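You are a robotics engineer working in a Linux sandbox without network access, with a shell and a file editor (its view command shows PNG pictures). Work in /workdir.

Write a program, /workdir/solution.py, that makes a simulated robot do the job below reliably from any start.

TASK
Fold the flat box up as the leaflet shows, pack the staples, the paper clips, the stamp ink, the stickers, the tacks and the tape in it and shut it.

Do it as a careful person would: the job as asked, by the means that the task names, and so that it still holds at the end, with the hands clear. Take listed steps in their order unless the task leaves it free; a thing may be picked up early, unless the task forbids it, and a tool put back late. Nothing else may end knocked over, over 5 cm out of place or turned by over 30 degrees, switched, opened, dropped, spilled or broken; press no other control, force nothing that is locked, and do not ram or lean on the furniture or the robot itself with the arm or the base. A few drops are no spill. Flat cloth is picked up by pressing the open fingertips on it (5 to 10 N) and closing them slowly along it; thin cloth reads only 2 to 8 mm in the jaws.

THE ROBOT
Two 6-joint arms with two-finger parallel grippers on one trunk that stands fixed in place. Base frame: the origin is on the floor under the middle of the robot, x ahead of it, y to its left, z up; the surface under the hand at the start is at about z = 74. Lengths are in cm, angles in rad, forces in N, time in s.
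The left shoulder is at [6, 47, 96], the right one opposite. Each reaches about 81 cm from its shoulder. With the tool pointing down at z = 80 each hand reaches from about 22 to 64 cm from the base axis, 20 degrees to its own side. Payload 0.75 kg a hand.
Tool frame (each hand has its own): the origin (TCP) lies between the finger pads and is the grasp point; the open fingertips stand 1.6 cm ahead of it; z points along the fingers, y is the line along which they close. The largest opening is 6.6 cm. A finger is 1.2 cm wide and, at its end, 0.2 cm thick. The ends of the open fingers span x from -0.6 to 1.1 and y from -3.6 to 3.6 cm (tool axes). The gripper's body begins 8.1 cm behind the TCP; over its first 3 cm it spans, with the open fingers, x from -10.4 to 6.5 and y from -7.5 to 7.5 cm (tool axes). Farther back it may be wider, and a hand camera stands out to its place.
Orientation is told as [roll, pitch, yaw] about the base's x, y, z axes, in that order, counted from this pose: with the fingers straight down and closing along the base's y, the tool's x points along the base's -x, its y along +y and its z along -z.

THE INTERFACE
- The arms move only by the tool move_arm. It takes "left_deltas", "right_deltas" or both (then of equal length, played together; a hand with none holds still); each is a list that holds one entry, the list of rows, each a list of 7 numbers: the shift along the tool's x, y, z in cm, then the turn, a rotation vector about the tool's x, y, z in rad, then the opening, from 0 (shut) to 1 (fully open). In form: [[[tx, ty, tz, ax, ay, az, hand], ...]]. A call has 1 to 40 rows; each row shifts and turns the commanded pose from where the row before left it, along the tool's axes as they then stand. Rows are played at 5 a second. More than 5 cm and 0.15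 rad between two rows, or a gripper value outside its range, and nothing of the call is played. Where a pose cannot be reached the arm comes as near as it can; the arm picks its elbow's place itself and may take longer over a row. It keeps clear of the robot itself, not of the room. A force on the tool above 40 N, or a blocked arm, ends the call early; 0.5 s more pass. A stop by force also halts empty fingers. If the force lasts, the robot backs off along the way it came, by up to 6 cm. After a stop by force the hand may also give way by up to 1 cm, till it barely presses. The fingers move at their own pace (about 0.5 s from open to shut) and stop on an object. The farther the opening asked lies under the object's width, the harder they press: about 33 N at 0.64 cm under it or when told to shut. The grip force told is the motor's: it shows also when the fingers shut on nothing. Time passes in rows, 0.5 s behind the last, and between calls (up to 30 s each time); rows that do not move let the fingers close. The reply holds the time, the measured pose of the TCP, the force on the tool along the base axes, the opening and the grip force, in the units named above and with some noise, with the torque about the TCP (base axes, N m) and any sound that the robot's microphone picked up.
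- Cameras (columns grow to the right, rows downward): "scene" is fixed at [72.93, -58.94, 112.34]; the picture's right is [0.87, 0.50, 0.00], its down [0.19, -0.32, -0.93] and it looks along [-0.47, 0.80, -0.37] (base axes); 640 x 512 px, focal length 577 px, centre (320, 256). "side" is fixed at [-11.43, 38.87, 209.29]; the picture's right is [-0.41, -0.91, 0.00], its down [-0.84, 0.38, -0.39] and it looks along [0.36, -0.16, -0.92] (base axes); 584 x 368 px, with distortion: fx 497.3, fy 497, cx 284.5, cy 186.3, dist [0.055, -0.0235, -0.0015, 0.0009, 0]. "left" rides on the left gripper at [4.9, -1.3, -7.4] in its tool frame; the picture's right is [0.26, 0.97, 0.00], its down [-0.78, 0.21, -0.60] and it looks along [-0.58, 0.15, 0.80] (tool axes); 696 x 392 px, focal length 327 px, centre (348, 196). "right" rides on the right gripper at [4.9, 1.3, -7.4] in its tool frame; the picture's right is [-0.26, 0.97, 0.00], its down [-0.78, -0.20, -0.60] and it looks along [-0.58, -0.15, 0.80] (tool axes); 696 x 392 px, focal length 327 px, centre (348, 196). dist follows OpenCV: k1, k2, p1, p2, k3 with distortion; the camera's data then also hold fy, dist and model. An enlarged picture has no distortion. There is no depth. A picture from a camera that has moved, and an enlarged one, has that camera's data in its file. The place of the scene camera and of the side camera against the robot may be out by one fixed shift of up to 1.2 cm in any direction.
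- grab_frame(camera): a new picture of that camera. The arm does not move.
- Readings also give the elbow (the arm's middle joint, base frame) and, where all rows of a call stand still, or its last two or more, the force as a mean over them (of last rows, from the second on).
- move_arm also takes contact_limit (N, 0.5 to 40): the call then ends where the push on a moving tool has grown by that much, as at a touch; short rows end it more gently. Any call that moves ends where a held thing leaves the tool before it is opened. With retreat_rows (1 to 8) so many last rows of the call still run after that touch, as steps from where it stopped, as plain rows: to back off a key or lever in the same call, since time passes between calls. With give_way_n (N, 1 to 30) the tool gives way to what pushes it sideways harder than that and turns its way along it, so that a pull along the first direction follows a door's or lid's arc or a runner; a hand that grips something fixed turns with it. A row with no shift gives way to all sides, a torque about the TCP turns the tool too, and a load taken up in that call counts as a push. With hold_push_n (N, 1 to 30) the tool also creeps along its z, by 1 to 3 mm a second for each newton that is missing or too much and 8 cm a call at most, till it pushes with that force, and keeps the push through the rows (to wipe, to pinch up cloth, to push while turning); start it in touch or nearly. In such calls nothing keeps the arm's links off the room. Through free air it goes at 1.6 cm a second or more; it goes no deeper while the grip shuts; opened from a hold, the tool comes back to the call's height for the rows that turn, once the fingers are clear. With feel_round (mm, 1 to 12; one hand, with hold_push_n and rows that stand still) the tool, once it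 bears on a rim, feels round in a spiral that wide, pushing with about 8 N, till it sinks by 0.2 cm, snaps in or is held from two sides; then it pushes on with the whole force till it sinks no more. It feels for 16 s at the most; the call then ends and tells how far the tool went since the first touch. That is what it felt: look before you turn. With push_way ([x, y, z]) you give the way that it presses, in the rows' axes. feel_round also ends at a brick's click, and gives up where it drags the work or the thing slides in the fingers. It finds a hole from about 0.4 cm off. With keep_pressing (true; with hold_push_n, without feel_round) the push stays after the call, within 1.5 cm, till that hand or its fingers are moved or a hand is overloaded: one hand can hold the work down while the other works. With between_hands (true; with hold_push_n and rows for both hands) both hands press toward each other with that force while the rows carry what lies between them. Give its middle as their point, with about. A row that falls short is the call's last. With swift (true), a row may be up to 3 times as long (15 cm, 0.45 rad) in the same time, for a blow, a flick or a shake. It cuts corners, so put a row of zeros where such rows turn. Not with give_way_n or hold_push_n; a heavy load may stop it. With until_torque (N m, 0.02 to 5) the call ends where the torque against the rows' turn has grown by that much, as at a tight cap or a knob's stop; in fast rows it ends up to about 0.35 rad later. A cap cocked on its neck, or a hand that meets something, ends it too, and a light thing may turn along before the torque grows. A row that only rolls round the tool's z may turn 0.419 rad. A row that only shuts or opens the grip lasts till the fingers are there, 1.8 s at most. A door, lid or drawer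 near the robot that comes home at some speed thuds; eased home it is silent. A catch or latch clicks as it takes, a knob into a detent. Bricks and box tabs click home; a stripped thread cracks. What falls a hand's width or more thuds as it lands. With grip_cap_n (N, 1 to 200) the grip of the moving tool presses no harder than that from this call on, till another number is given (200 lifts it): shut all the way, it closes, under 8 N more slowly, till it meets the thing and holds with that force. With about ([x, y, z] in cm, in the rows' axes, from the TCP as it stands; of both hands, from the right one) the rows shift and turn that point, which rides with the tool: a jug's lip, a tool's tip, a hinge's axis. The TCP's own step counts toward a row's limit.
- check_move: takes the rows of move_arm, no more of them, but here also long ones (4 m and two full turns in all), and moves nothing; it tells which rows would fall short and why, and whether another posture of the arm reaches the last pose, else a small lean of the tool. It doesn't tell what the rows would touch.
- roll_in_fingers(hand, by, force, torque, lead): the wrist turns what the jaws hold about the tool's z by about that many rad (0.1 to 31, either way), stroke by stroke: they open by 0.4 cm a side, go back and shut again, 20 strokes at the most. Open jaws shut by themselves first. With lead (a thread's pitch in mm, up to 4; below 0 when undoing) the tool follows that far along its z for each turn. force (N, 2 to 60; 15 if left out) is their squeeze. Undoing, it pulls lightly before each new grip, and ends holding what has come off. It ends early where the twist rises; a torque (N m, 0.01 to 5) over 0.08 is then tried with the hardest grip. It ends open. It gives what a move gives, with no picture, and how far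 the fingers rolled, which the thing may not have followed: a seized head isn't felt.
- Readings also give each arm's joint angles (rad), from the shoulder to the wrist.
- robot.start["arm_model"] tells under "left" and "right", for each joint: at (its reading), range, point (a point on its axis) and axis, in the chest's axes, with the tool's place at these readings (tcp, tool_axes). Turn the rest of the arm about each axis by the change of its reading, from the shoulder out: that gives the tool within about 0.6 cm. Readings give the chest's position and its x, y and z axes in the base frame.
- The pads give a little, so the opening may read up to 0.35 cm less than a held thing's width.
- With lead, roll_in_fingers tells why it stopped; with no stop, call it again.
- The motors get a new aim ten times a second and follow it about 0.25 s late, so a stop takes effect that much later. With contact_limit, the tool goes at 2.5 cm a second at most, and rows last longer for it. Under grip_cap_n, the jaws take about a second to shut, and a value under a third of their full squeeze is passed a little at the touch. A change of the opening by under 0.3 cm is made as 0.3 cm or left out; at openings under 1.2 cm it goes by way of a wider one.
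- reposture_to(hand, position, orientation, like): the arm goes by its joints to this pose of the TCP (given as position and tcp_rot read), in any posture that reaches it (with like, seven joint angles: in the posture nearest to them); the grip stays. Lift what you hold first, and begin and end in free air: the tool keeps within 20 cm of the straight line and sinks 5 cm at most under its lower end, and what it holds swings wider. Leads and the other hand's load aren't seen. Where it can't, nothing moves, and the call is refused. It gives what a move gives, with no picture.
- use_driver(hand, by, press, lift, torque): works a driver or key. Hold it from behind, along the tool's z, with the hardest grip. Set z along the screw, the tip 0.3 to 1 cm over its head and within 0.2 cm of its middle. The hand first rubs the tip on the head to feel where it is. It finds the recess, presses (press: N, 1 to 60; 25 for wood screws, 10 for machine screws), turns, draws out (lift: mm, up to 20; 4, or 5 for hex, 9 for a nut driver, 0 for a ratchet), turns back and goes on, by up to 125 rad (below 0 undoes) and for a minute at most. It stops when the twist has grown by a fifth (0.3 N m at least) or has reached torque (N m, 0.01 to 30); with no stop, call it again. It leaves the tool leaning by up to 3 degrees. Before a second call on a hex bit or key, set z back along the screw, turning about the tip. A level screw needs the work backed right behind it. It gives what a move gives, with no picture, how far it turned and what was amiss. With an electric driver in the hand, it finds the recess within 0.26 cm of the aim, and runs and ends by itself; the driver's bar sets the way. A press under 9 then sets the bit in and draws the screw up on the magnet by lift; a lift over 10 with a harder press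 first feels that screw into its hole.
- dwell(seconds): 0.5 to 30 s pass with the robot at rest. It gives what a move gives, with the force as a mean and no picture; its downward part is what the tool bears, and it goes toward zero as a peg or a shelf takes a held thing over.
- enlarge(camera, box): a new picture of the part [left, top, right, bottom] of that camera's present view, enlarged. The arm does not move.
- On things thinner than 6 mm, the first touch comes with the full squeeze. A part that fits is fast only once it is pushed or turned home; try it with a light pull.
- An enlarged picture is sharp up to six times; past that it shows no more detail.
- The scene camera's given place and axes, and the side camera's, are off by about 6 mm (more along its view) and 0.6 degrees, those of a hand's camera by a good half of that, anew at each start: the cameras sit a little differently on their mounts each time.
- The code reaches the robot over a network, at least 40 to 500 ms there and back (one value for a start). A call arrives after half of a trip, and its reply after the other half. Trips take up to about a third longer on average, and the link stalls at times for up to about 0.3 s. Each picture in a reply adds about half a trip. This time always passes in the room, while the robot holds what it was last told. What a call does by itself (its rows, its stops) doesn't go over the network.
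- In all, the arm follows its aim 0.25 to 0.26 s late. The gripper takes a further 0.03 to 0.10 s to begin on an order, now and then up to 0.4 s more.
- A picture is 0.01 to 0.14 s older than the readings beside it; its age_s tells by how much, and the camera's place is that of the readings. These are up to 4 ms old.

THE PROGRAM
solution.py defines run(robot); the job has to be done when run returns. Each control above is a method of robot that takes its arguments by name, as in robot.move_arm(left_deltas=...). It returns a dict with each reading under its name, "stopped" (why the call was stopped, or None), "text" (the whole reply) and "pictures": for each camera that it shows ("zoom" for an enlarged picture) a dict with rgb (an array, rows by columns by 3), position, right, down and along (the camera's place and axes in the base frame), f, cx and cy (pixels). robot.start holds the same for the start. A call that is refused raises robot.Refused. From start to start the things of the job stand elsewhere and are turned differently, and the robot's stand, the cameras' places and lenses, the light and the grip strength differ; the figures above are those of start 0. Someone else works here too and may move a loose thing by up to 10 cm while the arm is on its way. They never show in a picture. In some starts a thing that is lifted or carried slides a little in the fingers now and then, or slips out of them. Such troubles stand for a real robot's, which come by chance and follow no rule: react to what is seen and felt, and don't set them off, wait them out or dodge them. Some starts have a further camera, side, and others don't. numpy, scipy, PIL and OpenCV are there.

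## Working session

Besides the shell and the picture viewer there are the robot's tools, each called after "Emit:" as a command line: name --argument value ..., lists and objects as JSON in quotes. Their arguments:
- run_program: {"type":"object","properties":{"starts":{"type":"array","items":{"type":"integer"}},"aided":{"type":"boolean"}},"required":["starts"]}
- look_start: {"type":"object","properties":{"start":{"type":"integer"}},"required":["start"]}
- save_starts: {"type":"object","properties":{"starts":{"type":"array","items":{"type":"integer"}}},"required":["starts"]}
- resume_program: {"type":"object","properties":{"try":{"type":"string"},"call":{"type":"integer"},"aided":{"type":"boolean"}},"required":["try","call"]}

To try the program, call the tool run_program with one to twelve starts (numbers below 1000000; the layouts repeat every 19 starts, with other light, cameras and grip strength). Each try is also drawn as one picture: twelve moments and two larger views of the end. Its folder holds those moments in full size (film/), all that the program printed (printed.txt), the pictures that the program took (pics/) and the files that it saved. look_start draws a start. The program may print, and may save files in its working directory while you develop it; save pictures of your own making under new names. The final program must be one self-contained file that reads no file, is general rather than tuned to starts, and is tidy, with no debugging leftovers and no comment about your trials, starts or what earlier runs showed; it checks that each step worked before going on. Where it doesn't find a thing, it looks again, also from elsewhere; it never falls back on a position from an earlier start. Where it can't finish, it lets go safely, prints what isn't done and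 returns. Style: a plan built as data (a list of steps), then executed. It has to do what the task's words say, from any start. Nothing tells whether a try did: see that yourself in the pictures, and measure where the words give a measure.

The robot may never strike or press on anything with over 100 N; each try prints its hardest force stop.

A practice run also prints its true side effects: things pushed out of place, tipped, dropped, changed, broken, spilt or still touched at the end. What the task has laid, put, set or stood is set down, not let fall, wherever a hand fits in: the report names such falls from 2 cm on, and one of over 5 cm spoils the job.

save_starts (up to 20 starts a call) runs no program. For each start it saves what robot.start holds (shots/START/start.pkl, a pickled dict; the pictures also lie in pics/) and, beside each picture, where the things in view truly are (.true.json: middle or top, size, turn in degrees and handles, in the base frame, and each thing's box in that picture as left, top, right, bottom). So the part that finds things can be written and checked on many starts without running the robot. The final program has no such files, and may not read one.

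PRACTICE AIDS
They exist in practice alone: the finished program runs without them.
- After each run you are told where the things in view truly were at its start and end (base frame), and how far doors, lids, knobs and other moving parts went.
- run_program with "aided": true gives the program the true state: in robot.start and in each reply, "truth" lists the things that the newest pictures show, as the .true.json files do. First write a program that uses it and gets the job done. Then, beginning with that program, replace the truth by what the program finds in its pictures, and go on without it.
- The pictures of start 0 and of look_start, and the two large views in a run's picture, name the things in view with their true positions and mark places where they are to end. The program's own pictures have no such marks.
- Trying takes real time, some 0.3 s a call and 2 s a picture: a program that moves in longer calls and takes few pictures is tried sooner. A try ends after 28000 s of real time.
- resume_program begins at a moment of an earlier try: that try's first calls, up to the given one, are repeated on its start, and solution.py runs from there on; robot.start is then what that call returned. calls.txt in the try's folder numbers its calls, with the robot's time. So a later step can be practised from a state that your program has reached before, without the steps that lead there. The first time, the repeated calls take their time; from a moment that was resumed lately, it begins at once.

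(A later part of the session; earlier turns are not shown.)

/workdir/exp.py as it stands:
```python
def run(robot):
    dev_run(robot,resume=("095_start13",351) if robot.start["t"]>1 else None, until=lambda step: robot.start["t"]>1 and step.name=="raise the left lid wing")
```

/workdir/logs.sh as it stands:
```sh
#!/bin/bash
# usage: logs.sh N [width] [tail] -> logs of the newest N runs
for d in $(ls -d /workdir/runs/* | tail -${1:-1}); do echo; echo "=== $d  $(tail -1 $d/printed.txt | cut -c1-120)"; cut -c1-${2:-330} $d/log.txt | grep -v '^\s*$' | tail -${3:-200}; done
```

Emit:
resume_program --try "095_start13" --call 351 --aided true

```text
start 13: the program ran to its end; ended at 1147 s after 157 calls; force stops 6, the hardest at 56 N; side effects: none; picture: runs/098_start13/film.png
truly, at the start (base frame, cm): flat box middle [52.1, 31.9, 74.1], turned 21.0 degrees; staples middle [60.8, -20.1, 75.3], turned 78.0 degrees; flat box inside top [52.1, 32.1, 74.3], turned 21.0 degrees; paper clips middle [63.2, -11.6, 75.4], turned 71.0 degrees; stamp ink middle [53.3, -18.0, 75.7], turned 77.0 degrees; stickers middle [55.6, -9.5, 75.3], turned 73.0 degrees; tacks middle [45.8, -16.0, 75.4], turned 80.0 degrees; tape middle [48.1, -7.5, 75.3], turned 72.0 degrees; flat box left side middle [40.1, 27.4, 74.1], turned to 0.0 degrees (shut 90.0, open 0.0); flat box left front ear middle [44.2, 16.9, 74.1], turned to -0.0 degrees (shut 90.0, open 0.0); flat box left back ear middle [36.1, 37.9, 74.1], turned to 0.0 degrees (shut 90.0, open 0.0); flat box front wall middle [56.2, 21.4, 74.1], turned to -0.0 degrees (shut 90.0, open 0.0); flat box wall top middle [57.2, 18.6, 74.1], turned to -0.0 degrees (shut 90.0, open 0.0); flat box inner wall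 middle [58.3, 15.8, 74.1], turned to -0.0 degrees (shut 90.0, open 0.0); flat box back wall middle [48.1, 42.5, 74.1], turned to -0.0 degrees (shut 90.0, open 0.0); flat box left lid wing middle [33.1, 48.7, 74.1], turned to 0.0 degrees (shut 90.0, open 0.0)
truly, at the end (base frame, cm): flat box middle [47.1, 32.7, 74.1], turned 15.0 degrees; staples middle [60.8, -20.1, 75.3], turned 78.0 degrees; flat box inside top [47.0, 32.9, 74.3], turned 15.0 degrees; paper clips middle [63.2, -11.6, 75.4], turned 71.0 degrees; stamp ink middle [53.3, -18.0, 75.7], turned 77.0 degrees; stickers middle [55.6, -9.5, 75.3], turned 73.0 degrees; tacks middle [45.8, -16.0, 75.4], turned 80.0 degrees; tape middle [48.1, -7.5, 75.3], turned 72.0 degrees; flat box left back ear middle [37.8, 39.1, 76.9], turned to 85.0 degrees (shut 90.0, open 0.0); flat box left side middle [37.2, 30.0, 76.8], turned to 88.3 degrees (shut 90.0, open 0.0); flat box left lid wing middle [29.8, 51.3, 74.2], turned to 0.4 degrees (shut 90.0, open 0.0); flat box back wall middle [44.1, 43.6, 74.2], turned to 0.0 degrees (shut 90.0, open 0.0); flat box inner wall middle [49.1, 25.3, 79.8], turned to 17.3 degrees (shut 90.0, open 0.0); flat box right back ear middle [51.8, 42.9, 76.8], turned to 85.0 degrees (shut 90.0, open 0.0); flat box left front ear middle [42.1, 23.1, 76.9], turned to 96.7 degrees (shut 90.0, open 0.0); flat box lid middle [41.3, 54.1, 74.2], turned to -0.0 degrees (shut 90.0, open 0.0)
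truly, parts that move: flat box left side turns from 90 (shut) to 0 (open) degrees: 0 at the start, 0 to 92 on the way, 88.3 at the end; flat box left front ear turns from 90 (shut) to 0 (open) degrees: -0 at the start, -0 to 172 on the way, 96.7 at the end; flat box left back ear turns from 90 (shut) to 0 (open) degrees: 0 at the start, 0 to 85.7 on the way, 85 at the end; flat box front wall turns from 90 (shut) to 0 (open) degrees: -0 at the start, -0.2 to 112 on the way, 65.7 at the end; flat box wall top turns from 90 (shut) to 0 (open) degrees: -0 at the start, -0 to 144.8 on the way, 86.7 at the end; flat box inner wall turns from 90 (shut) to 0 (open) degrees: -0 at the start, -0 to 35.2 on the way, 17.3 at the end; flat box back wall turns from 90 (shut) to 0 (open) degrees: -0 at the start, -0.9 to 0.8 on the way, 0 at the end; flat box left lid wing turns from 90 (shut) to 0 (open) degrees: 0 at the start, 0 to 0.4 on the way, 0.4 at the end
```

```bash
cd /workdir && ./logs.sh 1 220 100
```

```text
=== /workdir/runs/098_start13  
 @351 ..
#355 front wall/0 41.2,51.9,10 FW=0(-0) WT=0(5) IW=22(18) 
  slide [41.21 51.92 10.05] -> [44. 20. -2.] margin -inf -> 1.3
.
#366 front wall/0 44.1,19.8,-2 FW=0(0) WT=0(5) IW=22(18) 
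   under -19.0,0.5 F=-3,2 o=0.0  IW=18 WT=5 RBE=86 LBE=86 RS=90 LS=88 
   half -16.2,6.7 F=-1,-4 o=0.0  IW=32 WT=14 LFE=80 FW=20 
   up -6.7,10.1 F=-0,1 o=0.0  LFE=88 FW=83 RS=85 ...
#388 front wall/1 44.2,20.0,-2 FW=42(43) WT=5(7) IW=20(20) LFE=71(85)  @388 
#388 roll inner wall/0 44.2,20.0,-2 FW=42(43) WT=5(7) IW=20(20) LFE=71(85) 
   up -11.3,5.8 F=-5,2 o=3.4  WT=7 IW=20 FW=78 
   roll -9.2,6.1 F=-9,4 o=3.3  LFE=100 WT=13 IW=25 FW=91 
   roll -8.6,6.0 F=-11,4 o=3.3  LFE=126 IW=29 FW=96 RS=80 
   roll -7.7,5.8 F=-10,5 o=3.4  LFE=149 WT=19 FW=103 LS=71 
   roll -7.0,5.2 F=-10,11 o=3.7  LFE=152 WT=34 FW=106 IW=33 LS=68 
   roll -6.5,4.6 F=-8,13 o=4.0  LFE=156 WT=42 FW=110 LS=64 
   roll -6.3,4.2 F=-3,15 o=4.0  WT=51 LS=58 
   down -6.7,4.3 F=0,3 o=3.1  RFE=172 LFE=172 WT=90 IW=28 RS=59 
   2.2 -6.8,4.2 F=10,16 o=2.5  WT=96 IW=22 
   0.9 -9.0,4.3 F=5,24 o=1.4 db=0.3,-0.8,0 WT=134 FW=92 IW=12 RS=73 LFE=169 LS=68 
   pinched -9.2,4.3 F=2,25 o=1.3 db=0.3,-0.8,0 RFE=169 WT=142 IW=6 <<#420 stopped in row 1 (left hand): the force on the tool passed its limit at 45 N >> 
  !! TROUBLE the left hand was stopped on its way
..
#428 roll inner wall/1 44.0,20.9,-1 FW=61(63) WT=35(83) IW=70(17) LFE=71(113) RFE=78(105) 
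  slide [43.96 20.95 -1.06] -> [43.5 20.   1. ] margin 0.6 -> 1.0
  !! TROUBLE the left hand missed the card
..
#439 roll inner wall/2 46.5,20.4,1 FW=59(60) WT=38(78) IW=66(15) LFE=71(102) RFE=78(102) 
  slide [46.49 20.38  0.89] -> [43.5 20.   1. ] margin -inf -> 1.0
<<#441 stopped in row 3 (left hand): the force on the tool passed its limit at 42 N >> 
  !! TROUBLE the left hand was stopped on its way
[0.87 1.43].
#449 roll inner wall/3 53.4,24.8,16 err=0.6,-1.7,0.1 FW=84(66) WT=38(82) IW=66(16) LFE=85(102) RFE=88(102)  @449 
#449 click inner wall's/0 53.4,24.8,16 err=0.6,-1.7,0.1 FW=84(66) LFE=85(102) RFE=88(102) 
  slide [53.41 24.78 16.44] -> [45.25 29.   15.  ] margin -inf -> 4.0
<<#456 stopped in row 2 (left hand): the force on the tool passed its limit at 50 N >> 
  !! TROUBLE the left hand was stopped on its way
.[0.81 0.31][0.83 0.22][0.88 0.12]
#469 click inner wall's/1 45.6,29.0,15 LFE=85(102) RFE=88(102) <<#471 stopped in row 4 (left hand): the force on the tool passed its limit at 46 N >> 
  !! TROUBLE the left hand was stopped on its way
[0.88 0.38][0.88 0.34].[0.94 0.12]
#483 click inner wall's/2 46.0,30.7,16 LFE=85(102) RFE=88(102) <<#485 stopped in row 4 (left hand): the force on the tool passed its limit at 56 N >> 
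  !! TROUBLE the left hand was stopped on its way
..
#493 click inner wall's/3 45.2,31.5,14 RFE=88(99) <<#495 stopped in row 4 (left hand): the force on the tool passed its limit at 55 N >> 
  !! TROUBLE the left hand was stopped on its way
[0.84 0.51].[0.87 0.25][0.92 0.14]
#507 click inner wall's/4 46.1,33.3,16 LFE=85(97) RFE=88(98) 
FAILED click the inner wall's tabs home the left hand was stopped on its way
t 1146.6
```

```bash
cd /workdir && wc -l src/*.py dev.py exp.py && cat src/10_geometry.py src/15_room.py
```

```text
   183 src/10_geometry.py
    43 src/15_room.py
   281 src/20_arm.py
    81 src/30_view.py
   108 src/40_blank.py
   143 src/45_matching.py
   169 src/50_looking.py
   276 src/60_folding.py
   170 src/70_goods.py
   125 src/75_placing.py
   514 src/80_steps.py
    70 src/90_run.py
   109 dev.py
     2 exp.py
  2274 total
import re
from contextlib import suppress
from itertools import product

import cv2
import numpy as np
from scipy.optimize import least_squares
from scipy.spatial import ConvexHull
from scipy.spatial.transform import Rotation

# ---------------------------------------------------------------- geometry

X, Y, Z = np.eye(3)
DOWN = np.diag([-1.0, 1.0, -1.0])


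def cos(degrees):
    return np.cos(np.radians(degrees))


def sin(degrees):
    return np.sin(np.radians(degrees))


def unit(v):
    v = np.asarray(v, float)
    return v / np.linalg.norm(v)


def spin(vector):
    """Rotation matrix of a rotation vector."""
    x, y, z = vector
    angle = (x * x + y * y + z * z) ** 0.5
    if angle < 1e-9:
        return np.eye(3)
    k = np.array([[0, -z, y], [z, 0, -x], [-y, x, 0]]) / angle
    return np.eye(3) + np.sin(angle) * k + (1 - np.cos(angle)) * k @ k


def rot(axis, degrees):
    return spin(unit(axis) * np.radians(degrees))


def turn_of(matrix):
    return Rotation.from_matrix(matrix).as_rotvec()


def frame(along, across):
    """Tool axes with the fingers pointing along one way and closing across another."""
    z = unit(along)
    y = unit(across - z * np.dot(across, z))
    return np.column_stack([np.cross(y, z), y, z])


def climb(score, start, steps, finest):
    """Walks uphill from a start, in ever smaller steps, down to a share of the first ones."""
    here, size = np.array(start, float), 1.0
    best = score(here)
    while size >= finest:
        before = best
        for step in np.diag(steps)[np.flatnonzero(steps)] * size:
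            for there in (here + step, here - step):
                value = score(there)
                if value > best:
                    here, best = there, value
                    break
        size *= 1.0 if best > before else 0.5
    return here, best


# ---------------------------------------------------------------- the arms' kinematics

SHOULDER = {"left": np.array([6.0, 47.0, 96.0]), "right": np.array([6.0, -47.0, 96.0])}
HANDED = {"left": -1, "right": 1}
UPPER_ARM, FOREARM, HAND, CROOK = 30.594, 30.0, 19.97, 0.1974
LOWEST = np.array([-3.054, -1.815, 0.035, -3.054, -1.833, -3.054])
HIGHEST = np.array([3.054, 1.222, 3.107, 3.054, 2.199, 3.054])
FLANGE = np.array([[0.0, 0.0, 1.0], [0.0, 1.0, 0.0], [-1.0, 0.0, 0.0]])
STIFFNESS = np.array([50.0, 300.0, 170.0, 40.0, 100.0, 10.0])
TIP_X, TIP_Z, SPAN = 0.38, 1.55, 6.6


def links(side, q):
    """Tool point, tool axes, elbow and wrist at the joint angles q."""
    s = HANDED[side]
    axes = spin(Z * s * q[0]) @ spin(Y * q[1])
    elbow = SHOULDER[side] + axes @ [6.0, 0.0, 30.0]
    axes = axes @ spin(Y * (q[2] - np.pi / 2))
    wrist = elbow + axes[:, 0] * FOREARM
    axes = axes @ spin(X * s * q[3]) @ spin(Y * q[4]) @ spin(X * s * q[5]) @ FLANGE
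    return wrist + HAND * axes[:, 2], axes, elbow, wrist


def forward(side, q):
    return links(side, q)[:2]


def tip_jacobian(side, q, across):
    """How a finger's end, so far off the tool's middle, moves with each joint."""
    def end(angles):
        point, axes = forward(side, angles)
        return point + axes @ [TIP_X, across, TIP_Z]

    return np.column_stack([(end(q + step) - end(q)) / 1e-4 for step in np.eye(6) * 1e-4])


def postures(side, point, axes):
    """Both sets of joint angles that give a tool pose; none where it is too far."""
    s = HANDED[side]
    w = point - HAND * axes[:, 2] - SHOULDER[side]
    far = np.linalg.norm(w)
    if not 5 < far < UPPER_ARM + FOREARM - 0.02:
        return []
    waist = np.arctan2(w[1], w[0])
    lift = np.arccos(w[2] / far) - np.arccos((UPPER_ARM ** 2 + far ** 2 - FOREARM ** 2) / (2 * UPPER_ARM * far))
    bend = np.pi - np.arccos((UPPER_ARM ** 2 + FOREARM ** 2 - far ** 2) / (2 * UPPER_ARM * FOREARM))
    m = (spin(Z * waist) @ spin(Y * (lift + bend - np.pi / 2))).T @ axes @ FLANGE.T
    pitch = np.arccos(np.clip(m[0, 0], -1, 1))
    return [np.array([s * waist, lift - CROOK, bend + CROOK, s * np.arctan2(k * m[1, 0], -k * m[2, 0]),
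                      k * pitch, s * np.arctan2(k * m[0, 1], k * m[0, 2])]) for k in (1, -1)]


def nearest_posture(side, point, axes, like):
    found = postures(side, point, axes)
    return min(found, key=lambda q: np.abs(q - like).sum()) if found else None


def eased_posture(side, point, axes, like):
    """The posture next to the one before; where the wrist is nearly straight, the hand leans aside rather than whirl."""
    q = nearest_posture(side, point, axes, like)
    if q is None or abs(q[4]) > 0.2:
        return q

    def misfit(x):
        there, turned = forward(side, x)
        return np.r_[there - point + (turned - axes)[:, 2] * TIP_Z, turn_of(axes.T @ turned) * [30, 1, 10]]

    x, free = like.copy(), np.eye(6)[[0, 1, 2, 4, 5]]
    for _ in range(3):
        now = misfit(x)
        slope = np.column_stack([(misfit(x + 1e-4 * way) - now) / 1e-4 for way in free])
        x -= np.linalg.lstsq(slope, now, rcond=1e-4)[0] @ free
    return x if np.linalg.norm(misfit(x)) < 0.04 else q


def within_limits(q, margin=0.0):
    return q is not None and bool(np.all(q > LOWEST + margin) and np.all(q < HIGHEST - margin))


def leeway(side, points, axes):
    """By about how many cm each of many tool poses lies within the arm's reach."""
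    w = points - HAND * axes[..., 2] - SHOULDER[side]
    far = np.linalg.norm(w, axis=-1)
    span = np.clip(far, 5, UPPER_ARM + FOREARM - 0.02)
    lift = np.arccos(w[..., 2] / far) - np.arccos((UPPER_ARM ** 2 + span ** 2 - FOREARM ** 2) / (2 * UPPER_ARM * span))
    slope = lift + np.pi / 2 - np.arccos((UPPER_ARM ** 2 + FOREARM ** 2 - span ** 2) / (2 * UPPER_ARM * FOREARM))
    waist = np.arctan2(w[..., 1], w[..., 0])
    forearm = np.stack([np.cos(waist) * np.cos(slope), np.sin(waist) * np.cos(slope), -np.sin(slope)], -1)
    pitch = np.arccos(np.clip((forearm * axes[..., 2]).sum(-1), -1, 1))
    return np.minimum.reduce([(UPPER_ARM + FOREARM - 1 - far) * 0.6, (HIGHEST[1] - 0.1 - lift + CROOK) * 12, (HIGHEST[4] - 0.1 - pitch) * 20])


def by_tip(point, axes, across=0.0):
    """Tool pose that puts the fingers' end, so far off the middle, at a point."""
    return np.asarray(point, float) - axes @ [TIP_X, across, TIP_Z], axes


def backed(pose, by):
    """A pose drawn back along the fingers."""
    return (pose[0] - by * pose[1][:, 2], *pose[1:])


BODY = np.array([(x, y, z) for z in (-8.1, -12.0)
                 for x, y in ((0, 7.5), (0, -7.5), (6, 0), (4, 4.5), (4, -4.5), (-5, 5), (-5, -5), (-10.4, 0))])


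def hull(pose):
    """The outermost points of the hand in a pose (point, axes[, opening])."""
    half = (pose[2] if len(pose) > 2 else SPAN) / 2
    fingers = [(TIP_X, k * (half + out), z) for k in (1, -1) for out, z in ((0.2, TIP_Z), (1.4, -0.8), (2.6, -3.2))]
    return pose[0] + np.r_[fingers, BODY] @ pose[1].T


# ---------------------------------------------------------------- what stands round the box

TABLE = 74.0
BENCH_FRONT, BENCH_UNDERSIDE, BENCH_TOP = 18.0, 78.5, 91.0
LEAFLET_HALF, LEAFLET_HEIGHT = 22.0, 27.0
TRAY_HALF, TRAY_RIM, TRAY_FLOOR, GOODS_TOP = np.array([9.5, 12.5]), 1.2, 0.4, 3.0


class Room:
    """The robot's own bench and shoulders, the leaflet, the tray, and the part of the table that is known to be there."""

    leaflet = tray = table = None

    def clearance(self, points, tray=True):
        """How far each point is from the nearest of these things."""
        x, z = points[..., 0], points[..., 2]
        gap = np.maximum(x - BENCH_FRONT, np.maximum(z - BENCH_TOP, BENCH_UNDERSIDE - z))
        for shoulder in SHOULDER.values():
            gap = np.minimum(gap, np.maximum(np.hypot(x - shoulder[0], points[..., 1] - shoulder[1]) - 10, z - shoulder[2] - 14))
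        if self.leaflet:
            local = (points - self.leaflet[0]) @ self.leaflet[1]
            beside = np.maximum(np.abs(local[..., 1]) - LEAFLET_HALF, z - TABLE - LEAFLET_HEIGHT)
            gap = np.minimum(gap, np.maximum(-local[..., 0], beside))
        if self.tray and tray:
            beside = self.off_tray(points)
            gap = np.minimum(gap, np.minimum(np.maximum(beside, z - TABLE - TRAY_RIM), np.maximum(beside + 2, z - TABLE - GOODS_TOP)))
        return gap

    def off_tray(self, points):
        local = np.abs((points - self.tray[0]) @ self.tray[1][:, :2]) - TRAY_HALF
        return np.maximum(local[..., 0], local[..., 1])

    def support(self, points):
        """How far inside the known part of the table each point lies."""
        return -(points[..., :2] @ self.table[:, :2].T + self.table[:, 2]).max(-1)

    def in_sight(self, eye, points):
        """Which points the bench does not hide."""
        edge = BENCH_FRONT - 1.5
        share = (edge - points[:, 0]) / np.maximum(eye[0] - points[:, 0], 0.1)
        return (points[:, 0] > edge) | (points[:, 2] + share * (eye[2] - points[:, 2]) < BENCH_UNDERSIDE)
```

```bash
cd /workdir && cat src/20_arm.py
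```

```text
# ---------------------------------------------------------------- moving an arm

PARKED = {"left": np.array([32.0, 40.0, 104.0]), "right": np.array([30.0, -36.0, 100.0])}
DETOURS = ((0.1, 0), (0.2, 0), (0.25, 0.15), (0.4, 0.2), (0.1, -0.2), (0.55, 0.4))


class Trouble(Exception):
    """A step did not work out."""


class Arm:
    """One arm, moved in true coordinates: joint offsets, sag and friction are made up for."""

    push = (np.zeros(3), 0.0)
    squeeze = 200
    white = None
    carrying = False

    def __init__(self, rig, side):
        self.rig, self.side = rig, side
        self.offset = np.zeros(6)
        self.mount = np.zeros(6)
        self.trim = self.sure_trim = np.zeros(6)
        self.way = np.zeros(6)
        self.opening = SPAN
        self.adrift = True
        self.aim = self.read()
        self.goal = self.joints()
        self.lens, (point, axes) = View(rig.last["pictures"][side]), self.aim
        self.bracket = axes.T @ (self.lens.point - point), axes.T @ self.lens.axes

    def reading(self, name):
        return self.rig.last[f"{self.side}_{name}"]

    def read(self):
        axes = Rotation.from_euler("xyz", self.reading("tcp_rot")).as_matrix() @ DOWN
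        return np.array(self.reading("position"), float), axes

    def joints(self):
        return np.delete(np.array(self.reading("joint angles"), float), 2) + self.offset

    def pose(self):
        return forward(self.side, self.joints())

    def lag(self, q, way):
        """How far the joints stay behind their aim, under gravity and friction."""
        point, _, elbow, wrist = links(self.side, q)
        out = [np.hypot(*(p - SHOULDER[self.side])[:2]) for p in (elbow, wrist, point)]
        load = 0.105 * out[0] + 0.08 * out[1] + 0.035 * out[2]
        sag = np.array([0, 2.3 * load, 5, 0, 0, 0])
        friction = np.array([5, 5 + 1.05 * load, 8, 3, 2.5, 5])
        return (way * friction - sag) / 1000 - self.trim

    def strain(self, q):
        """How far beyond their place the joints must aim for a finger to push as it should."""
        force, across = self.push
        if not np.any(force):
            return np.zeros(6)
        return force @ tip_jacobian(self.side, q, across) / 100 / STIFFNESS

    def aims(self, joint_path, openings):
        """What the controller must aim at (point, axes, opening) to take the arm through these true joint angles."""
        aims = []
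        for q, opening in zip(joint_path, openings):
            self.way = np.clip(self.way + (q - self.goal) / 0.002, -1, 1)
            aim = q - self.offset + self.lag(q, self.way) + self.strain(q)
            aims.append((*forward(self.side, np.clip(aim, LOWEST + 0.003, HIGHEST - 0.003)), opening))
            self.goal, self.opening = q, opening
        return aims

    def rows(self, aims):
        """The rows that lead through aims, and for each row the number of the aim that it leads to."""
        rows, numbers = [], []
        for number, (point, axes, opening) in enumerate(aims):
            shift, turn = point - self.aim[0], turn_of(self.aim[1].T @ axes)
            parts = int(max(np.linalg.norm(shift) / 4.9, np.linalg.norm(turn) / 0.148)) + 1
            for part in range(parts):
                now = self.aim[1] @ spin(turn * part / parts)
                rows.append([*map(float, now.T @ shift / parts), *map(float, turn / parts), float(np.clip(opening / SPAN, 0, 1))])
                numbers.append(number)
            self.aim = point, axes
        return rows, numbers

    def track(self, poses, step, turn, start=None):
        """Joint angles and openings along straight lines through poses (point, axes[, opening])."""
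        q, opening = self.goal if start is None else start, self.opening
        point, axes = forward(self.side, q)
        path, openings = [], []
        for pose in poses:
            wide = pose[2] if len(pose) > 2 else opening
            shift, twist = pose[0] - point, turn_of(axes.T @ pose[1])
            parts = int(max(np.linalg.norm(shift) / step, np.linalg.norm(twist) / turn) - 1e-6) + 1
            share = 0.0
            while share < 1 - 1e-6:
                before = q
                for stride in min(1 / parts, 1 - share) * np.array([1, 0.5, 0.25, 0.1]):
                    q = eased_posture(self.side, point + (share + stride) * shift, axes @ spin((share + stride) * twist), before)
                    if q is None or abs(q[3] - before[3]) < 0.22:
                        break
                share += stride
                if not within_limits(q) or np.abs(q - before).max() > 1.2:
                    raise Trouble(f"the {self.side} hand cannot reach {np.round(pose[0])}")
                path.append(q)
                openings.append(opening + share * (wide - opening))
            point, axes, opening = pose[0], pose[1], wide
        return path, openings

    def play(self, path, openings, **options):
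        self.squeeze = options.pop("grip_cap_n", self.squeeze)
        self.rig.play({self: self.aims(path, openings)}, grip_cap_n=self.squeeze, **options)

    def move(self, *poses, step=2.5, turn=0.11, **options):
        self.play(*self.track(poses, step, turn), **options)

    def swing(self, q, opening=None, **options):
        """Goes to joint angles by the straight way in joint space."""
        opening = self.opening if opening is None else opening
        path, last = [], forward(self.side, self.goal)
        for share in np.linspace(0, 1, 121)[1:]:
            here = self.goal + share * (q - self.goal)
            point, axes = forward(self.side, here)
            if share == 1 or np.linalg.norm(point - last[0]) > 3.2 or np.linalg.norm(turn_of(last[1].T @ axes)) > 0.105:
                path.append(here)
                last = point, axes
        self.play(path, [opening] * len(path), **options)

    def posture_for(self, poses):
        """The joint angles at the first pose from which all the others can be passed through, or None."""
        found = []
        for q in postures(self.side, *poses[0][:2]):
            try:
                path = self.track(poses, 4.0, 0.2, q)[0]
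            except Trouble:
                continue
            if all(within_limits(p, 0.09) for p in path):
                found.append(q)
        return max(found, key=lambda q: q[4]) if found else None

    def effort(self, poses):
        """How far the joints have to turn to begin a path; infinite if it cannot be followed."""
        q = self.posture_for(poses)
        return np.inf if q is None else np.abs(q - self.goal).max() + 10 * (q[4] < 0)

    def travel(self, q, floor, opening=None):
        """Swings to joint angles above a height, by a higher way where the straight one passes too near something."""
        def margin(route):
            hands = np.array([hull(forward(self.side, a + share * (b - a))) for a, b in zip([self.goal, *route], route)
                              for share in np.linspace(0.1, 0.9, 9)])
            return min(self.rig.room.clearance(hands).min() - 0.5, hands[..., 2].min() - floor + 3)

        self.rise(floor)
        middle, home = (self.goal + q) / 2, postures(self.side, PARKED[self.side], DOWN)[0]
        ways = [middle + change for change in np.array([(0, -lift, tuck, 0, 0, 0) for lift, tuck in DETOURS])]
        routes = [[q], *[[way, q] for way in (*ways, home) if within_limits(way, 0.05)]]
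        for stop in max(routes, key=lambda route: min(margin(route), 0)):
            self.swing(stop, opening, grip_cap_n=self.squeeze if opening is None else 200)
        if self.adrift:
            self.rezero()

    def begin(self, poses, opening, floor):
        """Goes over at a safe height to above the first pose of a path."""
        above = [np.r_[poses[0][0][:2], max(floor, poses[0][0][2])], poses[0][1]]
        q = self.posture_for([above, *poses])
        if q is None:
            raise Trouble(f"the {self.side} hand cannot work at {np.round(poses[0][0])}")
        self.travel(q, floor, opening)

    def easiest(self, paths):
        """Of several paths that do the same, the one that the joints follow best."""
        return min(paths, key=self.effort)

    def park(self, floor=TABLE + 14):
        home = postures(self.side, PARKED[self.side], DOWN)[0]
        if np.abs(home - self.goal).max() > 0.1:
            self.travel(home, floor, SPAN)

    def rise(self, height):
        lack = height - forward(self.side, self.goal)[0][2]
        if lack > 0.5:
            self.shift(Z * lack)

    def shift(self, by, **options):
        point, axes = forward(self.side, self.goal)
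        self.move((point + by, axes), **options)

    def grip(self, opening, **options):
        self.play([self.goal], [opening], **options)

    def hold(self, seconds):
        self.rig.note(self.rig.robot.dwell(seconds=seconds))

    def miss(self):
        return self.pose()[0] - forward(self.side, self.goal)[0]

    def settle(self, tolerance=0.12, tries=3):
        """In free air: corrects the aim until the hand is where it should be."""
        for _ in range(tries):
            wanted = self.goal - self.joints()
            if np.linalg.norm(self.miss()) < tolerance and np.abs(wanted).max() < 0.012:
                break
            self.trim = self.trim - np.clip(wanted, -0.03, 0.03)
            self.sure_trim = self.sure_trim if self.adrift else self.trim
            self.way = np.where(np.abs(wanted) > 0.003, np.sign(wanted), self.way)
            self.play([self.goal], [self.opening])

    def resync(self):
        """After a stop the aim is where the arm has got to."""
        self.goal, self.aim, self.way = self.joints(), self.read(), np.zeros(6)
        self.adrift = True

    def rezero(self):
        """In free air: tells the controller outright where the aim is."""
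        turned = Rotation.from_matrix(self.aim[1] @ DOWN).as_euler("xyz")
        self.rig.last = self.rig.robot.reposture_to(hand=self.side, position=self.aim[0].tolist(), orientation=turned.tolist(),
                                                    like=list(self.reading("joint angles")))
        self.adrift, self.trim = False, self.sure_trim

    def picture(self):
        """The hand camera's picture with the joint readings at which it was taken."""
        view = View(self.rig.robot.grab_frame(camera=self.side)["pictures"][self.side], self.white)
        self.white, view.arm, view.joints = view.white, self, self.joints() - self.offset
        view.point, view.axes = self.camera(view.joints)
        return view

    def camera(self, joints, offset=None, mount=None):
        offset = self.offset if offset is None else offset
        mount = self.mount if mount is None else mount
        point, axes = forward(self.side, joints + offset)
        place, turned = self.bracket
        return point + axes @ (place + mount[:3]), axes @ spin(mount[3:]) @ turned

    def unhidden(self, q, points):
        """Which points neither the open fingers nor the bench hide from the hand's camera."""
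        point, axes = forward(self.side, q)
        eye = self.bracket[0]
        rays, free = (points - point) @ axes - eye, self.rig.room.in_sight(point + axes @ eye, points)
        for x in (1.5, -1.0):
            crossing = eye + rays * (x - eye[0]) / np.minimum(rays[:, :1], -1e-3)
            free &= (crossing[:, 2] > 1.9) | (np.abs(crossing[:, 1]) < 3.0)
        return free


class Rig:
    """The robot, its newest readings and its two arms."""

    def __init__(self, robot):
        self.robot, self.last, self.room, self.clicks = robot, robot.start, Room(), 0
        self.left, self.right = Arm(self, "left"), Arm(self, "right")
        self.arms = {"left": self.left, "right": self.right}

    def note(self, reply):
        self.last = reply
        self.clicks += sum(line.count("click") for line in reply["text"].splitlines() if line.startswith("heard"))

    def play(self, aims, **options):
        """Takes one arm or both through their aims. Card that leaves the jaws is no reason to stop."""
        rows, numbers = zip(*[arm.rows(own) for arm, own in aims.items()])
        count = max(map(len, rows))
        rows = [own + [[0.0] * 6 + [own[-1][6]]] * (count - len(own)) for own in rows]
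        for first in range(0, count, 40):
            self.note(self.robot.move_arm(**{f"{arm.side}_deltas": [own[first:first + 40]] for arm, own in zip(aims, rows)}, **options))
            text = self.last["text"]
            if self.last["stopped"] or "out of reach" in text:
                slipped = re.search(r"row (\d+).*left the tool", text)
                if slipped and not any(arm.carrying for arm in aims):
                    row = first + int(slipped[1]) - 1
                    rest = {arm: [(*arm.aim, arm.opening)] for arm in self.arms.values()}
                    rest.update({arm: aims[arm][own[min(row, len(own) - 1)]:] for arm, own in zip(aims, numbers)})
                    for arm in rest:
                        arm.aim, arm.adrift = arm.read(), True
                    self.play(rest, **options)
                    return
                for arm in self.arms.values() if self.last["stopped"] else aims:
                    arm.resync()
                raise Trouble(f"the {' or '.join(arm.side for arm in aims)} hand was stopped on its way")

    def together(self, left, right):
        """Takes both hands in step through as many closely set poses."""
        self.play({arm: arm.aims(*arm.track(poses, 4.0, 0.14)) for arm, poses in ((self.left, left), (self.right, right))})
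```

```bash
cd /workdir && cat src/60_folding.py
```

```text
# ---------------------------------------------------------------- folding flaps

PIN_FORCE = 20


def rest_after(angle):
    """Where a crease springs back to after it has been bent so far."""
    return 0.59 * angle


class Flap:
    """A flap that rises from a panel lying on the table, and one place along its crease to work at."""

    def __init__(self, box, crease, out, width, sense=1):
        self.box, self.width, self.sense = box, width, sense
        self.hinge, self.out = np.array([*crease, 0.0]), np.array([*out, 0.0])
        self.in_line = unit((box.at(self.hinge) - SHOULDER["left"]) * [1, 1, 0]) @ box.axes @ self.out > cos(22)

    def edge(self, angle, short=0.0):
        """How far out and how high the flap's underside is at its free edge."""
        along, off = self.width - short, CARD / 2
        return np.array([along * cos(angle) + off * sin(angle), off + along * sin(angle) - off * cos(angle)])

    def hand(self, place, lean, across=0.0, opening=None):
        """The pose with the fingers' end at (out, height), leaning over the parent panel; across > 0 means the inner finger."""
        axes = self.box.axes @ rot(np.cross(self.out, Z), lean) @ frame(-Z, -self.sense * self.out)
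        point = self.box.at(self.hinge + place[0] * self.out + place[1] * Z)
        way = unit((by_tip(point, axes, self.sense * across)[0] - SHOULDER["left"]) * [1, 1, 0])
        if self.in_line:
            aside = -np.degrees(np.arctan(np.cross(way, Z) @ axes[:, 2] / (np.cross(way, Z) @ axes[:, 0])))
            axes, point = axes @ rot(Y, aside), point + Z * 0.5 * abs(sin(aside))
        pose = by_tip(point, axes, self.sense * across)
        return pose if opening is None else (*pose, opening)

    def finger(self, arm, which):
        """How far out and how high the inner (1) or the outer (-1) finger's end is."""
        point, axes = arm.pose()
        end = point + axes @ [TIP_X, which * self.sense * arm.reading("opening") / 2, TIP_Z] - self.box.at(self.hinge)
        return np.array([end @ self.box.axes @ self.out, end[2]])

    def key_poses(self, angle):
        """The poses that a stroke passes through, as far as room and reach go."""
        start = self.edge(angle)[0] + 0.5 - SPAN / 2 if angle else self.width - 2.8
        return [self.hand((start, 7), 0), self.hand((start, CARD / 2), -2), self.hand((-1.5, CARD), 49, 2.0, 4.0)]

    def straddle(self, arm, angle, doubt):
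        """Comes down astride the flap and pins its parent; a raised flap is first drawn in by its edge. Tells where the pin is."""
        reach, height = self.edge(angle)
        wide = SPAN if angle else min(SPAN, reach + 1.3)
        beside = reach - 0.1 * height if angle else reach + (wide - reach) * 0.4
        if angle:
            arm.move(*[self.hand((reach + doubt + 0.3, z), -2, -SPAN / 2, SPAN) for z in (height + 1, 1.0)], grip_cap_n=200)
            self.hinge -= self.out * doubt
        pin = np.array([beside - wide, CARD])
        arm.move(self.hand(pin + [0, 0.8], -2, wide / 2, wide), step=1.5 if angle else 2.5, grip_cap_n=200)
        arm.settle()
        for force in (7, PIN_FORCE, PIN_FORCE):
            arm.push = (-Z * force, self.sense * wide / 4)
            arm.move(self.hand(pin, -2.3, wide / 2), step=0.3)
            self.hinge += Z * (self.finger(arm, 1)[1] - CARD)
            if force == PIN_FORCE < arm.reading("contact_force")[2] + 5:
                break
        log(tell(f'dz {self.hinge[2]:.1f}', arm, self), end=' ')
        return pin


def lever(arm, flap, angle, doubt, lean=49):
    """One finger holds the parent panel down while the other levers the flap up by its edge; tells how far, or None."""
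    pin = flap.straddle(arm, angle, doubt)
    reach, height = flap.edge(angle)
    least = reach - 1.2
    arm.grip(least, grip_cap_n=8 if angle else 10)
    gap, reached = arm.reading("opening"), None
    if gap > least + 0.5:
        flap.hinge += flap.out * (flap.finger(arm, -1)[0] - reach + 0.1 * height + 0.1)
        log(tell('shut', arm, flap), end=' ')
        pin[0] = flap.finger(arm, 1)[0]
        arm.push = (-Z * (PIN_FORCE + 3) - flap.box.axes @ flap.out * (0 if angle else 7), flap.sense * gap / 2)
        shares = np.r_[0, np.linspace(0, 1, 15)[1:] ** 1.3]
        arm.move(*[flap.hand(pin, share * (lean + 2.5) - 2.5, gap / 2 - 0.3 * share) for share in shares], turn=0.147)
        arm.hold(2.5)
        gap, moved = arm.reading("opening"), flap.finger(arm, 1)[0] - pin[0]
        if not angle:
            flap.hinge += flap.out * moved
        else:
            pin[0] += moved
        if gap > least + 0.3 or angle:
            reached = lean + np.degrees(np.arccos(np.clip((gap + 0.5 + pin[0] * cos(lean)) / flap.width, 0, 0.9)) if angle else np.arcsin(-pin[0] * sin(lean) / flap.width))
        log(tell(f'tilt {reached and round(reached)}', arm, flap))
        arm.push, eased = Arm.push, min(gap + 1.0, SPAN)
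        arm.move(flap.hand(pin, lean, gap / 2, gap), flap.hand(pin + [-0.3, 0.4], lean, eased / 2, eased), turn=0.147, grip_cap_n=200)
    arm.push = Arm.push
    arm.move(flap.hand(pin + [1.0, 2.5], 20 if reached else 0, SPAN / 2, SPAN), turn=0.147, grip_cap_n=200)
    return reached


def fold(arm, flap, angle, doubt, to, hold=6):
    """One finger holds the parent panel down while the other folds a raised flap over and lets it come back; tells how far."""
    pin, height = flap.straddle(arm, angle, doubt), flap.edge(angle)[1]

    def between(a):
        edge, face = flap.edge(a) - pin, flap.edge(a, 1.6) - pin
        early = np.degrees(np.arctan2(edge[1], edge[0]) - np.arcsin(min(height * (1 - (a - angle) / 150) / np.linalg.norm(edge), 1)))
        lean = np.clip(np.degrees(np.arctan2(face[1], face[0])), 0, 50)
        lean = np.clip(early, 0, lean) if a < 115 else lean
        across, up = np.array([cos(lean), sin(lean)]), np.array([-sin(lean), cos(lean)])
        points = np.array([flap.edge(a, short) - pin for short in np.linspace(0, flap.width, 40)])
        points = points[points @ up > -0.05]
        gap = min(np.max(points @ across - 0.1 * points @ up) - 0.2, SPAN)
        return flap.hand(pin, lean, gap / 2, gap), edge @ across

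    arc = []
    for a in np.linspace(angle, to, int((to - angle) / 9) + 2)[1:]:
        pose, room = between(a)
        if room < 0.35:
            break
        arc.append(pose)
        reached = a
    arm.push = (-Z * (PIN_FORCE + 3), flap.sense * 2.0)
    arm.move(*arc, turn=0.147, step=1.0)
    log(tell(f'over {reached:.0f}', arm, flap), end=' ')
    arm.hold(hold)
    log(tell('held', arm, flap), end=' ')
    arm.push = (-Z * 14, flap.sense * 2.0)
    arm.move(*[between(a)[0] for a in np.linspace(reached, rest_after(reached) - 8, 6)[1:]], turn=0.147, step=1.0)
    log(tell('back', arm, flap))
    arm.push = Arm.push
    arm.move(flap.hand((flap.edge(rest_after(reached))[0] - 0.8, 3), 5, 0, SPAN), flap.hand((0, 7), 0), turn=0.147)
    return reached


def ear_path(box, s, t, sense, to=154):
    """The poses that pinch an ear of a raised side (s: left -1, right 1; t: front -1, back 1) and turn it in."""
    hand = "left" if s < 0 else "right"
    begin = box.bend[f"{hand} {'front' if t < 0 else 'back'} ear"]
    turning = [on_ear(box, s, t, sense, a, 80) for a in begin + (to - begin) * np.linspace(0, 1, 29)[1:] ** 0.6]
    return [on_ear(box, s, t, sense, begin, min(box.bend[f"{hand} side"], 92)), *turning]


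def on_ear(box, s, t, sense, angle, side):
    tilt = rot(Y, s * (90 - side))
    point = [s * 10.15, 0, CARD / 2] + tilt @ [-s * 4.3 * sin(angle), t * (8.25 + 4.3 * cos(angle)), 3.55]
    return (*box.place(by_tip(point, tilt @ rot(Z, s * t * angle) @ frame(-Z, sense * X))), 0)


def pinch(arm, pose, opening):
    """Goes to a pose with the fingers open and shuts them on the card."""
    arm.move((*pose[:2], opening))
    arm.grip(0, grip_cap_n=200)
    if arm.reading("opening") < 0.1:
        arm.grip(opening)
        raise Trouble(f"the {arm.side} hand missed the card")


def hold_down(arm, pose, force):
    """Presses the open fingers on the card and leaves them there."""
    arm.move(backed(pose, 0.7))
    arm.push = (-Z * force, 0.0)
    arm.move(pose, step=0.3)


def on_floor(box, u, v, across):
    return (*box.place(by_tip((u, v, CARD), frame(-Z, across))), SPAN)


# ---------------------------------------------------------------- the double front wall

# Where the finger bears on the inner wall (out, height) as it rolls it over, and how hard it presses (out, up). All the
# way it drags towards the wall's free edge: so the crease next to the front wall gives, not the one behind it.
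ROLL = (((-0.4, 6.8), (-3, 0)), ((-1.3, 6.9), (-4, -1)), ((-2.2, 6.5), (-4, -3)), ((-2.85, 5.7), (-4, -5)), ((-3.1, 4.7), (-3, -6)), ((-2.9, 3.8), (-2, -6)))
# How far inside the front wall and how high the pinching finger drags the inner wall down to it.
PINCH = ((2.9, 3.7), (2.2, 2.7), (1.4, 1.8), (0.9, 1.0))
WALL_LEAN = 40


def front_wall(box, u, sense):
    wall = Flap(box, (u, -8.65), (0, -1), 5.4, sense)
    wall.in_line = False
    return wall


def polar(radius, angle):
    return radius * np.array([cos(angle), sin(angle)])


def lift_path(box, u, sense):
    """The poses in which a leaning hand gets under the inner wall and swings the whole front wall up by it."""
    wall, angle = front_wall(box, u, sense), box.bend["front wall"]
    edge = polar(6.0, angle) + polar(5.15, angle + box.bend["wall top"] + box.bend["inner wall"])
    radius, begin = np.linalg.norm(edge) - 1.0, np.degrees(np.arctan2(edge[1], edge[0]))
    low = max(edge[1] - 2, 0.45)
    places = [(edge[0] + 1.5, low + 1.5), (edge[0] + 1.2, low), (edge[0] - 0.6, low)]
    places += [polar(radius, begin + turn) for turn in np.linspace(6, 92 - angle, 7)]
    places += [polar(radius, begin + turn) for turn in (65 - angle, 45 - angle)]
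    return [wall.hand(place, -WALL_LEAN, 0, 0) for place in (*places, places[-1] + [3, 2])]


def roll_path(box, u=-6.0):
    """The poses in which a leaning hand pushes the raised front wall upright, rolls the inner wall over the ears and leaves it."""
    wall, angle = front_wall(box, u, -1), np.clip(box.bend["front wall"], 30, 75)
    places = [polar(7, angle) + [3.5, 0], *[polar(7, a) for a in np.linspace(angle, 82, 3)], *[np.array(place) for place, _ in ROLL]]
    gaps = [max(-place[0] / cos(WALL_LEAN), 3.4) for place in places]
    places, gaps = places + [places[-1] + away for away in ((0.3, 0.6), (4, 6))], gaps + [5.0, 5.0]
    return [wall.hand(place, -WALL_LEAN, gap / 2, gap) for place, gap in zip(places, gaps)]


def pinch_path(box, u=7.0):
    """The poses in which an upright hand comes down astride the rolled wall and draws it shut."""
    spans = [(-0.9, 3.0, 8.0), (-0.7, 3.0, 4.6), *[(-0.15, inner, z) for inner, z in PINCH]]
    return [astride_front(box, u, -8.65 + (outer + inner) / 2, z, inner - outer) for outer, inner, z in spans]


def astride_front(box, u, v, z, gap, lean=0):
    return (*box.place(by_tip((u, v, z), rot(X, -lean) @ frame(-Z, Y))), gap)


def seat_tabs(arm, box, u, lean):
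    """Pinches the double wall at its foot and rocks it, so that the inner finger drags the tabs down into their slots."""
    upright = astride_front(box, u, -8.35, 0.8, 0)
    arm.move(upright[:2], step=1.5)
    arm.settle()
    pinch(arm, upright, arm.opening)
    say('low',arm,box) #dev
    arm.move(astride_front(box, u, -8.35, 0.8, 0, lean), turn=0.05)
    arm.hold(2)
    say('lean',arm,box) #dev
    arm.move(upright, turn=0.08)


# ---------------------------------------------------------------- the lid

def on_lid(wall, bend, along, depth=0.0):
    """Where a spot is (y, z) that lies so far along the lid from its crease and so far off its middle plane, inwards."""
    way = wall + bend
    return np.array([8.65 + 5.4 * cos(wall) + along * cos(way) - depth * sin(way),
                     CARD / 2 + 5.4 * sin(wall) + along * sin(way) + depth * cos(way)])


def behind_lid(box, wall, bend, lean, sense, u=2.0, short=2.5):
    """The pose of a shut hand that carries the lid from behind: by its edge at first, then on its face."""
    way = max(90 - lean, wall + bend)
    place = on_lid(wall, bend, 16.5, -CARD / 2) - short * np.array([cos(way), sin(way)]) + 0.6 * np.array([cos(lean), -sin(lean)]) * sin(way)
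    return (*box.place(by_tip((u, place[0], max(place[1], 0.8)), rot(X, -lean) @ frame(-Z, sense * X))), 0)


def on_wing(box, s, lift, sense):
    """The pose that pinches a wing's far end while the lid is lifted so far."""
    tilt, hinge = rot(X, lift), np.array([0, 8.65, CARD / 2])
    inward = rot(Y, -s * 7)
    point = hinge + tilt @ ([s * 9.7, 25.0 - 8.65, 0] + inward @ [0, 0, 2.4])
    return (*box.place(by_tip(point, tilt @ inward @ rot(X, -20) @ frame(-Z, sense * X))), 0)


def on_side(box, s, v, lean, sense):
    """The pose that pinches a raised side."""
    return (*box.place(by_tip((s * 10.2, v, 3.7), rot(X, lean) @ frame(-Z, sense * X))), 0)


def from_front(box, place, sense):
    """The pose of a shut hand that leans out of the lid's way, its end at (y, z)."""
    return (*box.place(by_tip((0, *place), rot(X, 48) @ frame(-Z, sense * Y))), 0)


def on_flap(lid, bend):
    """A spot (y, z) on the outside of the lid's flap."""
    way = 90 + lid + bend
    return on_lid(90, lid, 16.4) + 3.0 * np.array([cos(way), sin(way)]) + 0.3 * np.array([sin(way), -cos(way)])


def astride_lid(box, wall, bend, sense):
    """The pose of an open hand with one finger on the lid and the other behind the back wall."""
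    lean, place = np.interp(wall + bend, (65, 140), (50, 35)), on_lid(wall, bend, 5.5, -CARD / 2)
    place[0] = max(place[0], 3.6)
    return (*box.place(by_tip((0, *place), rot(X, -lean) @ frame(-Z, sense * Y), -sense * SPAN / 2)), SPAN)
```

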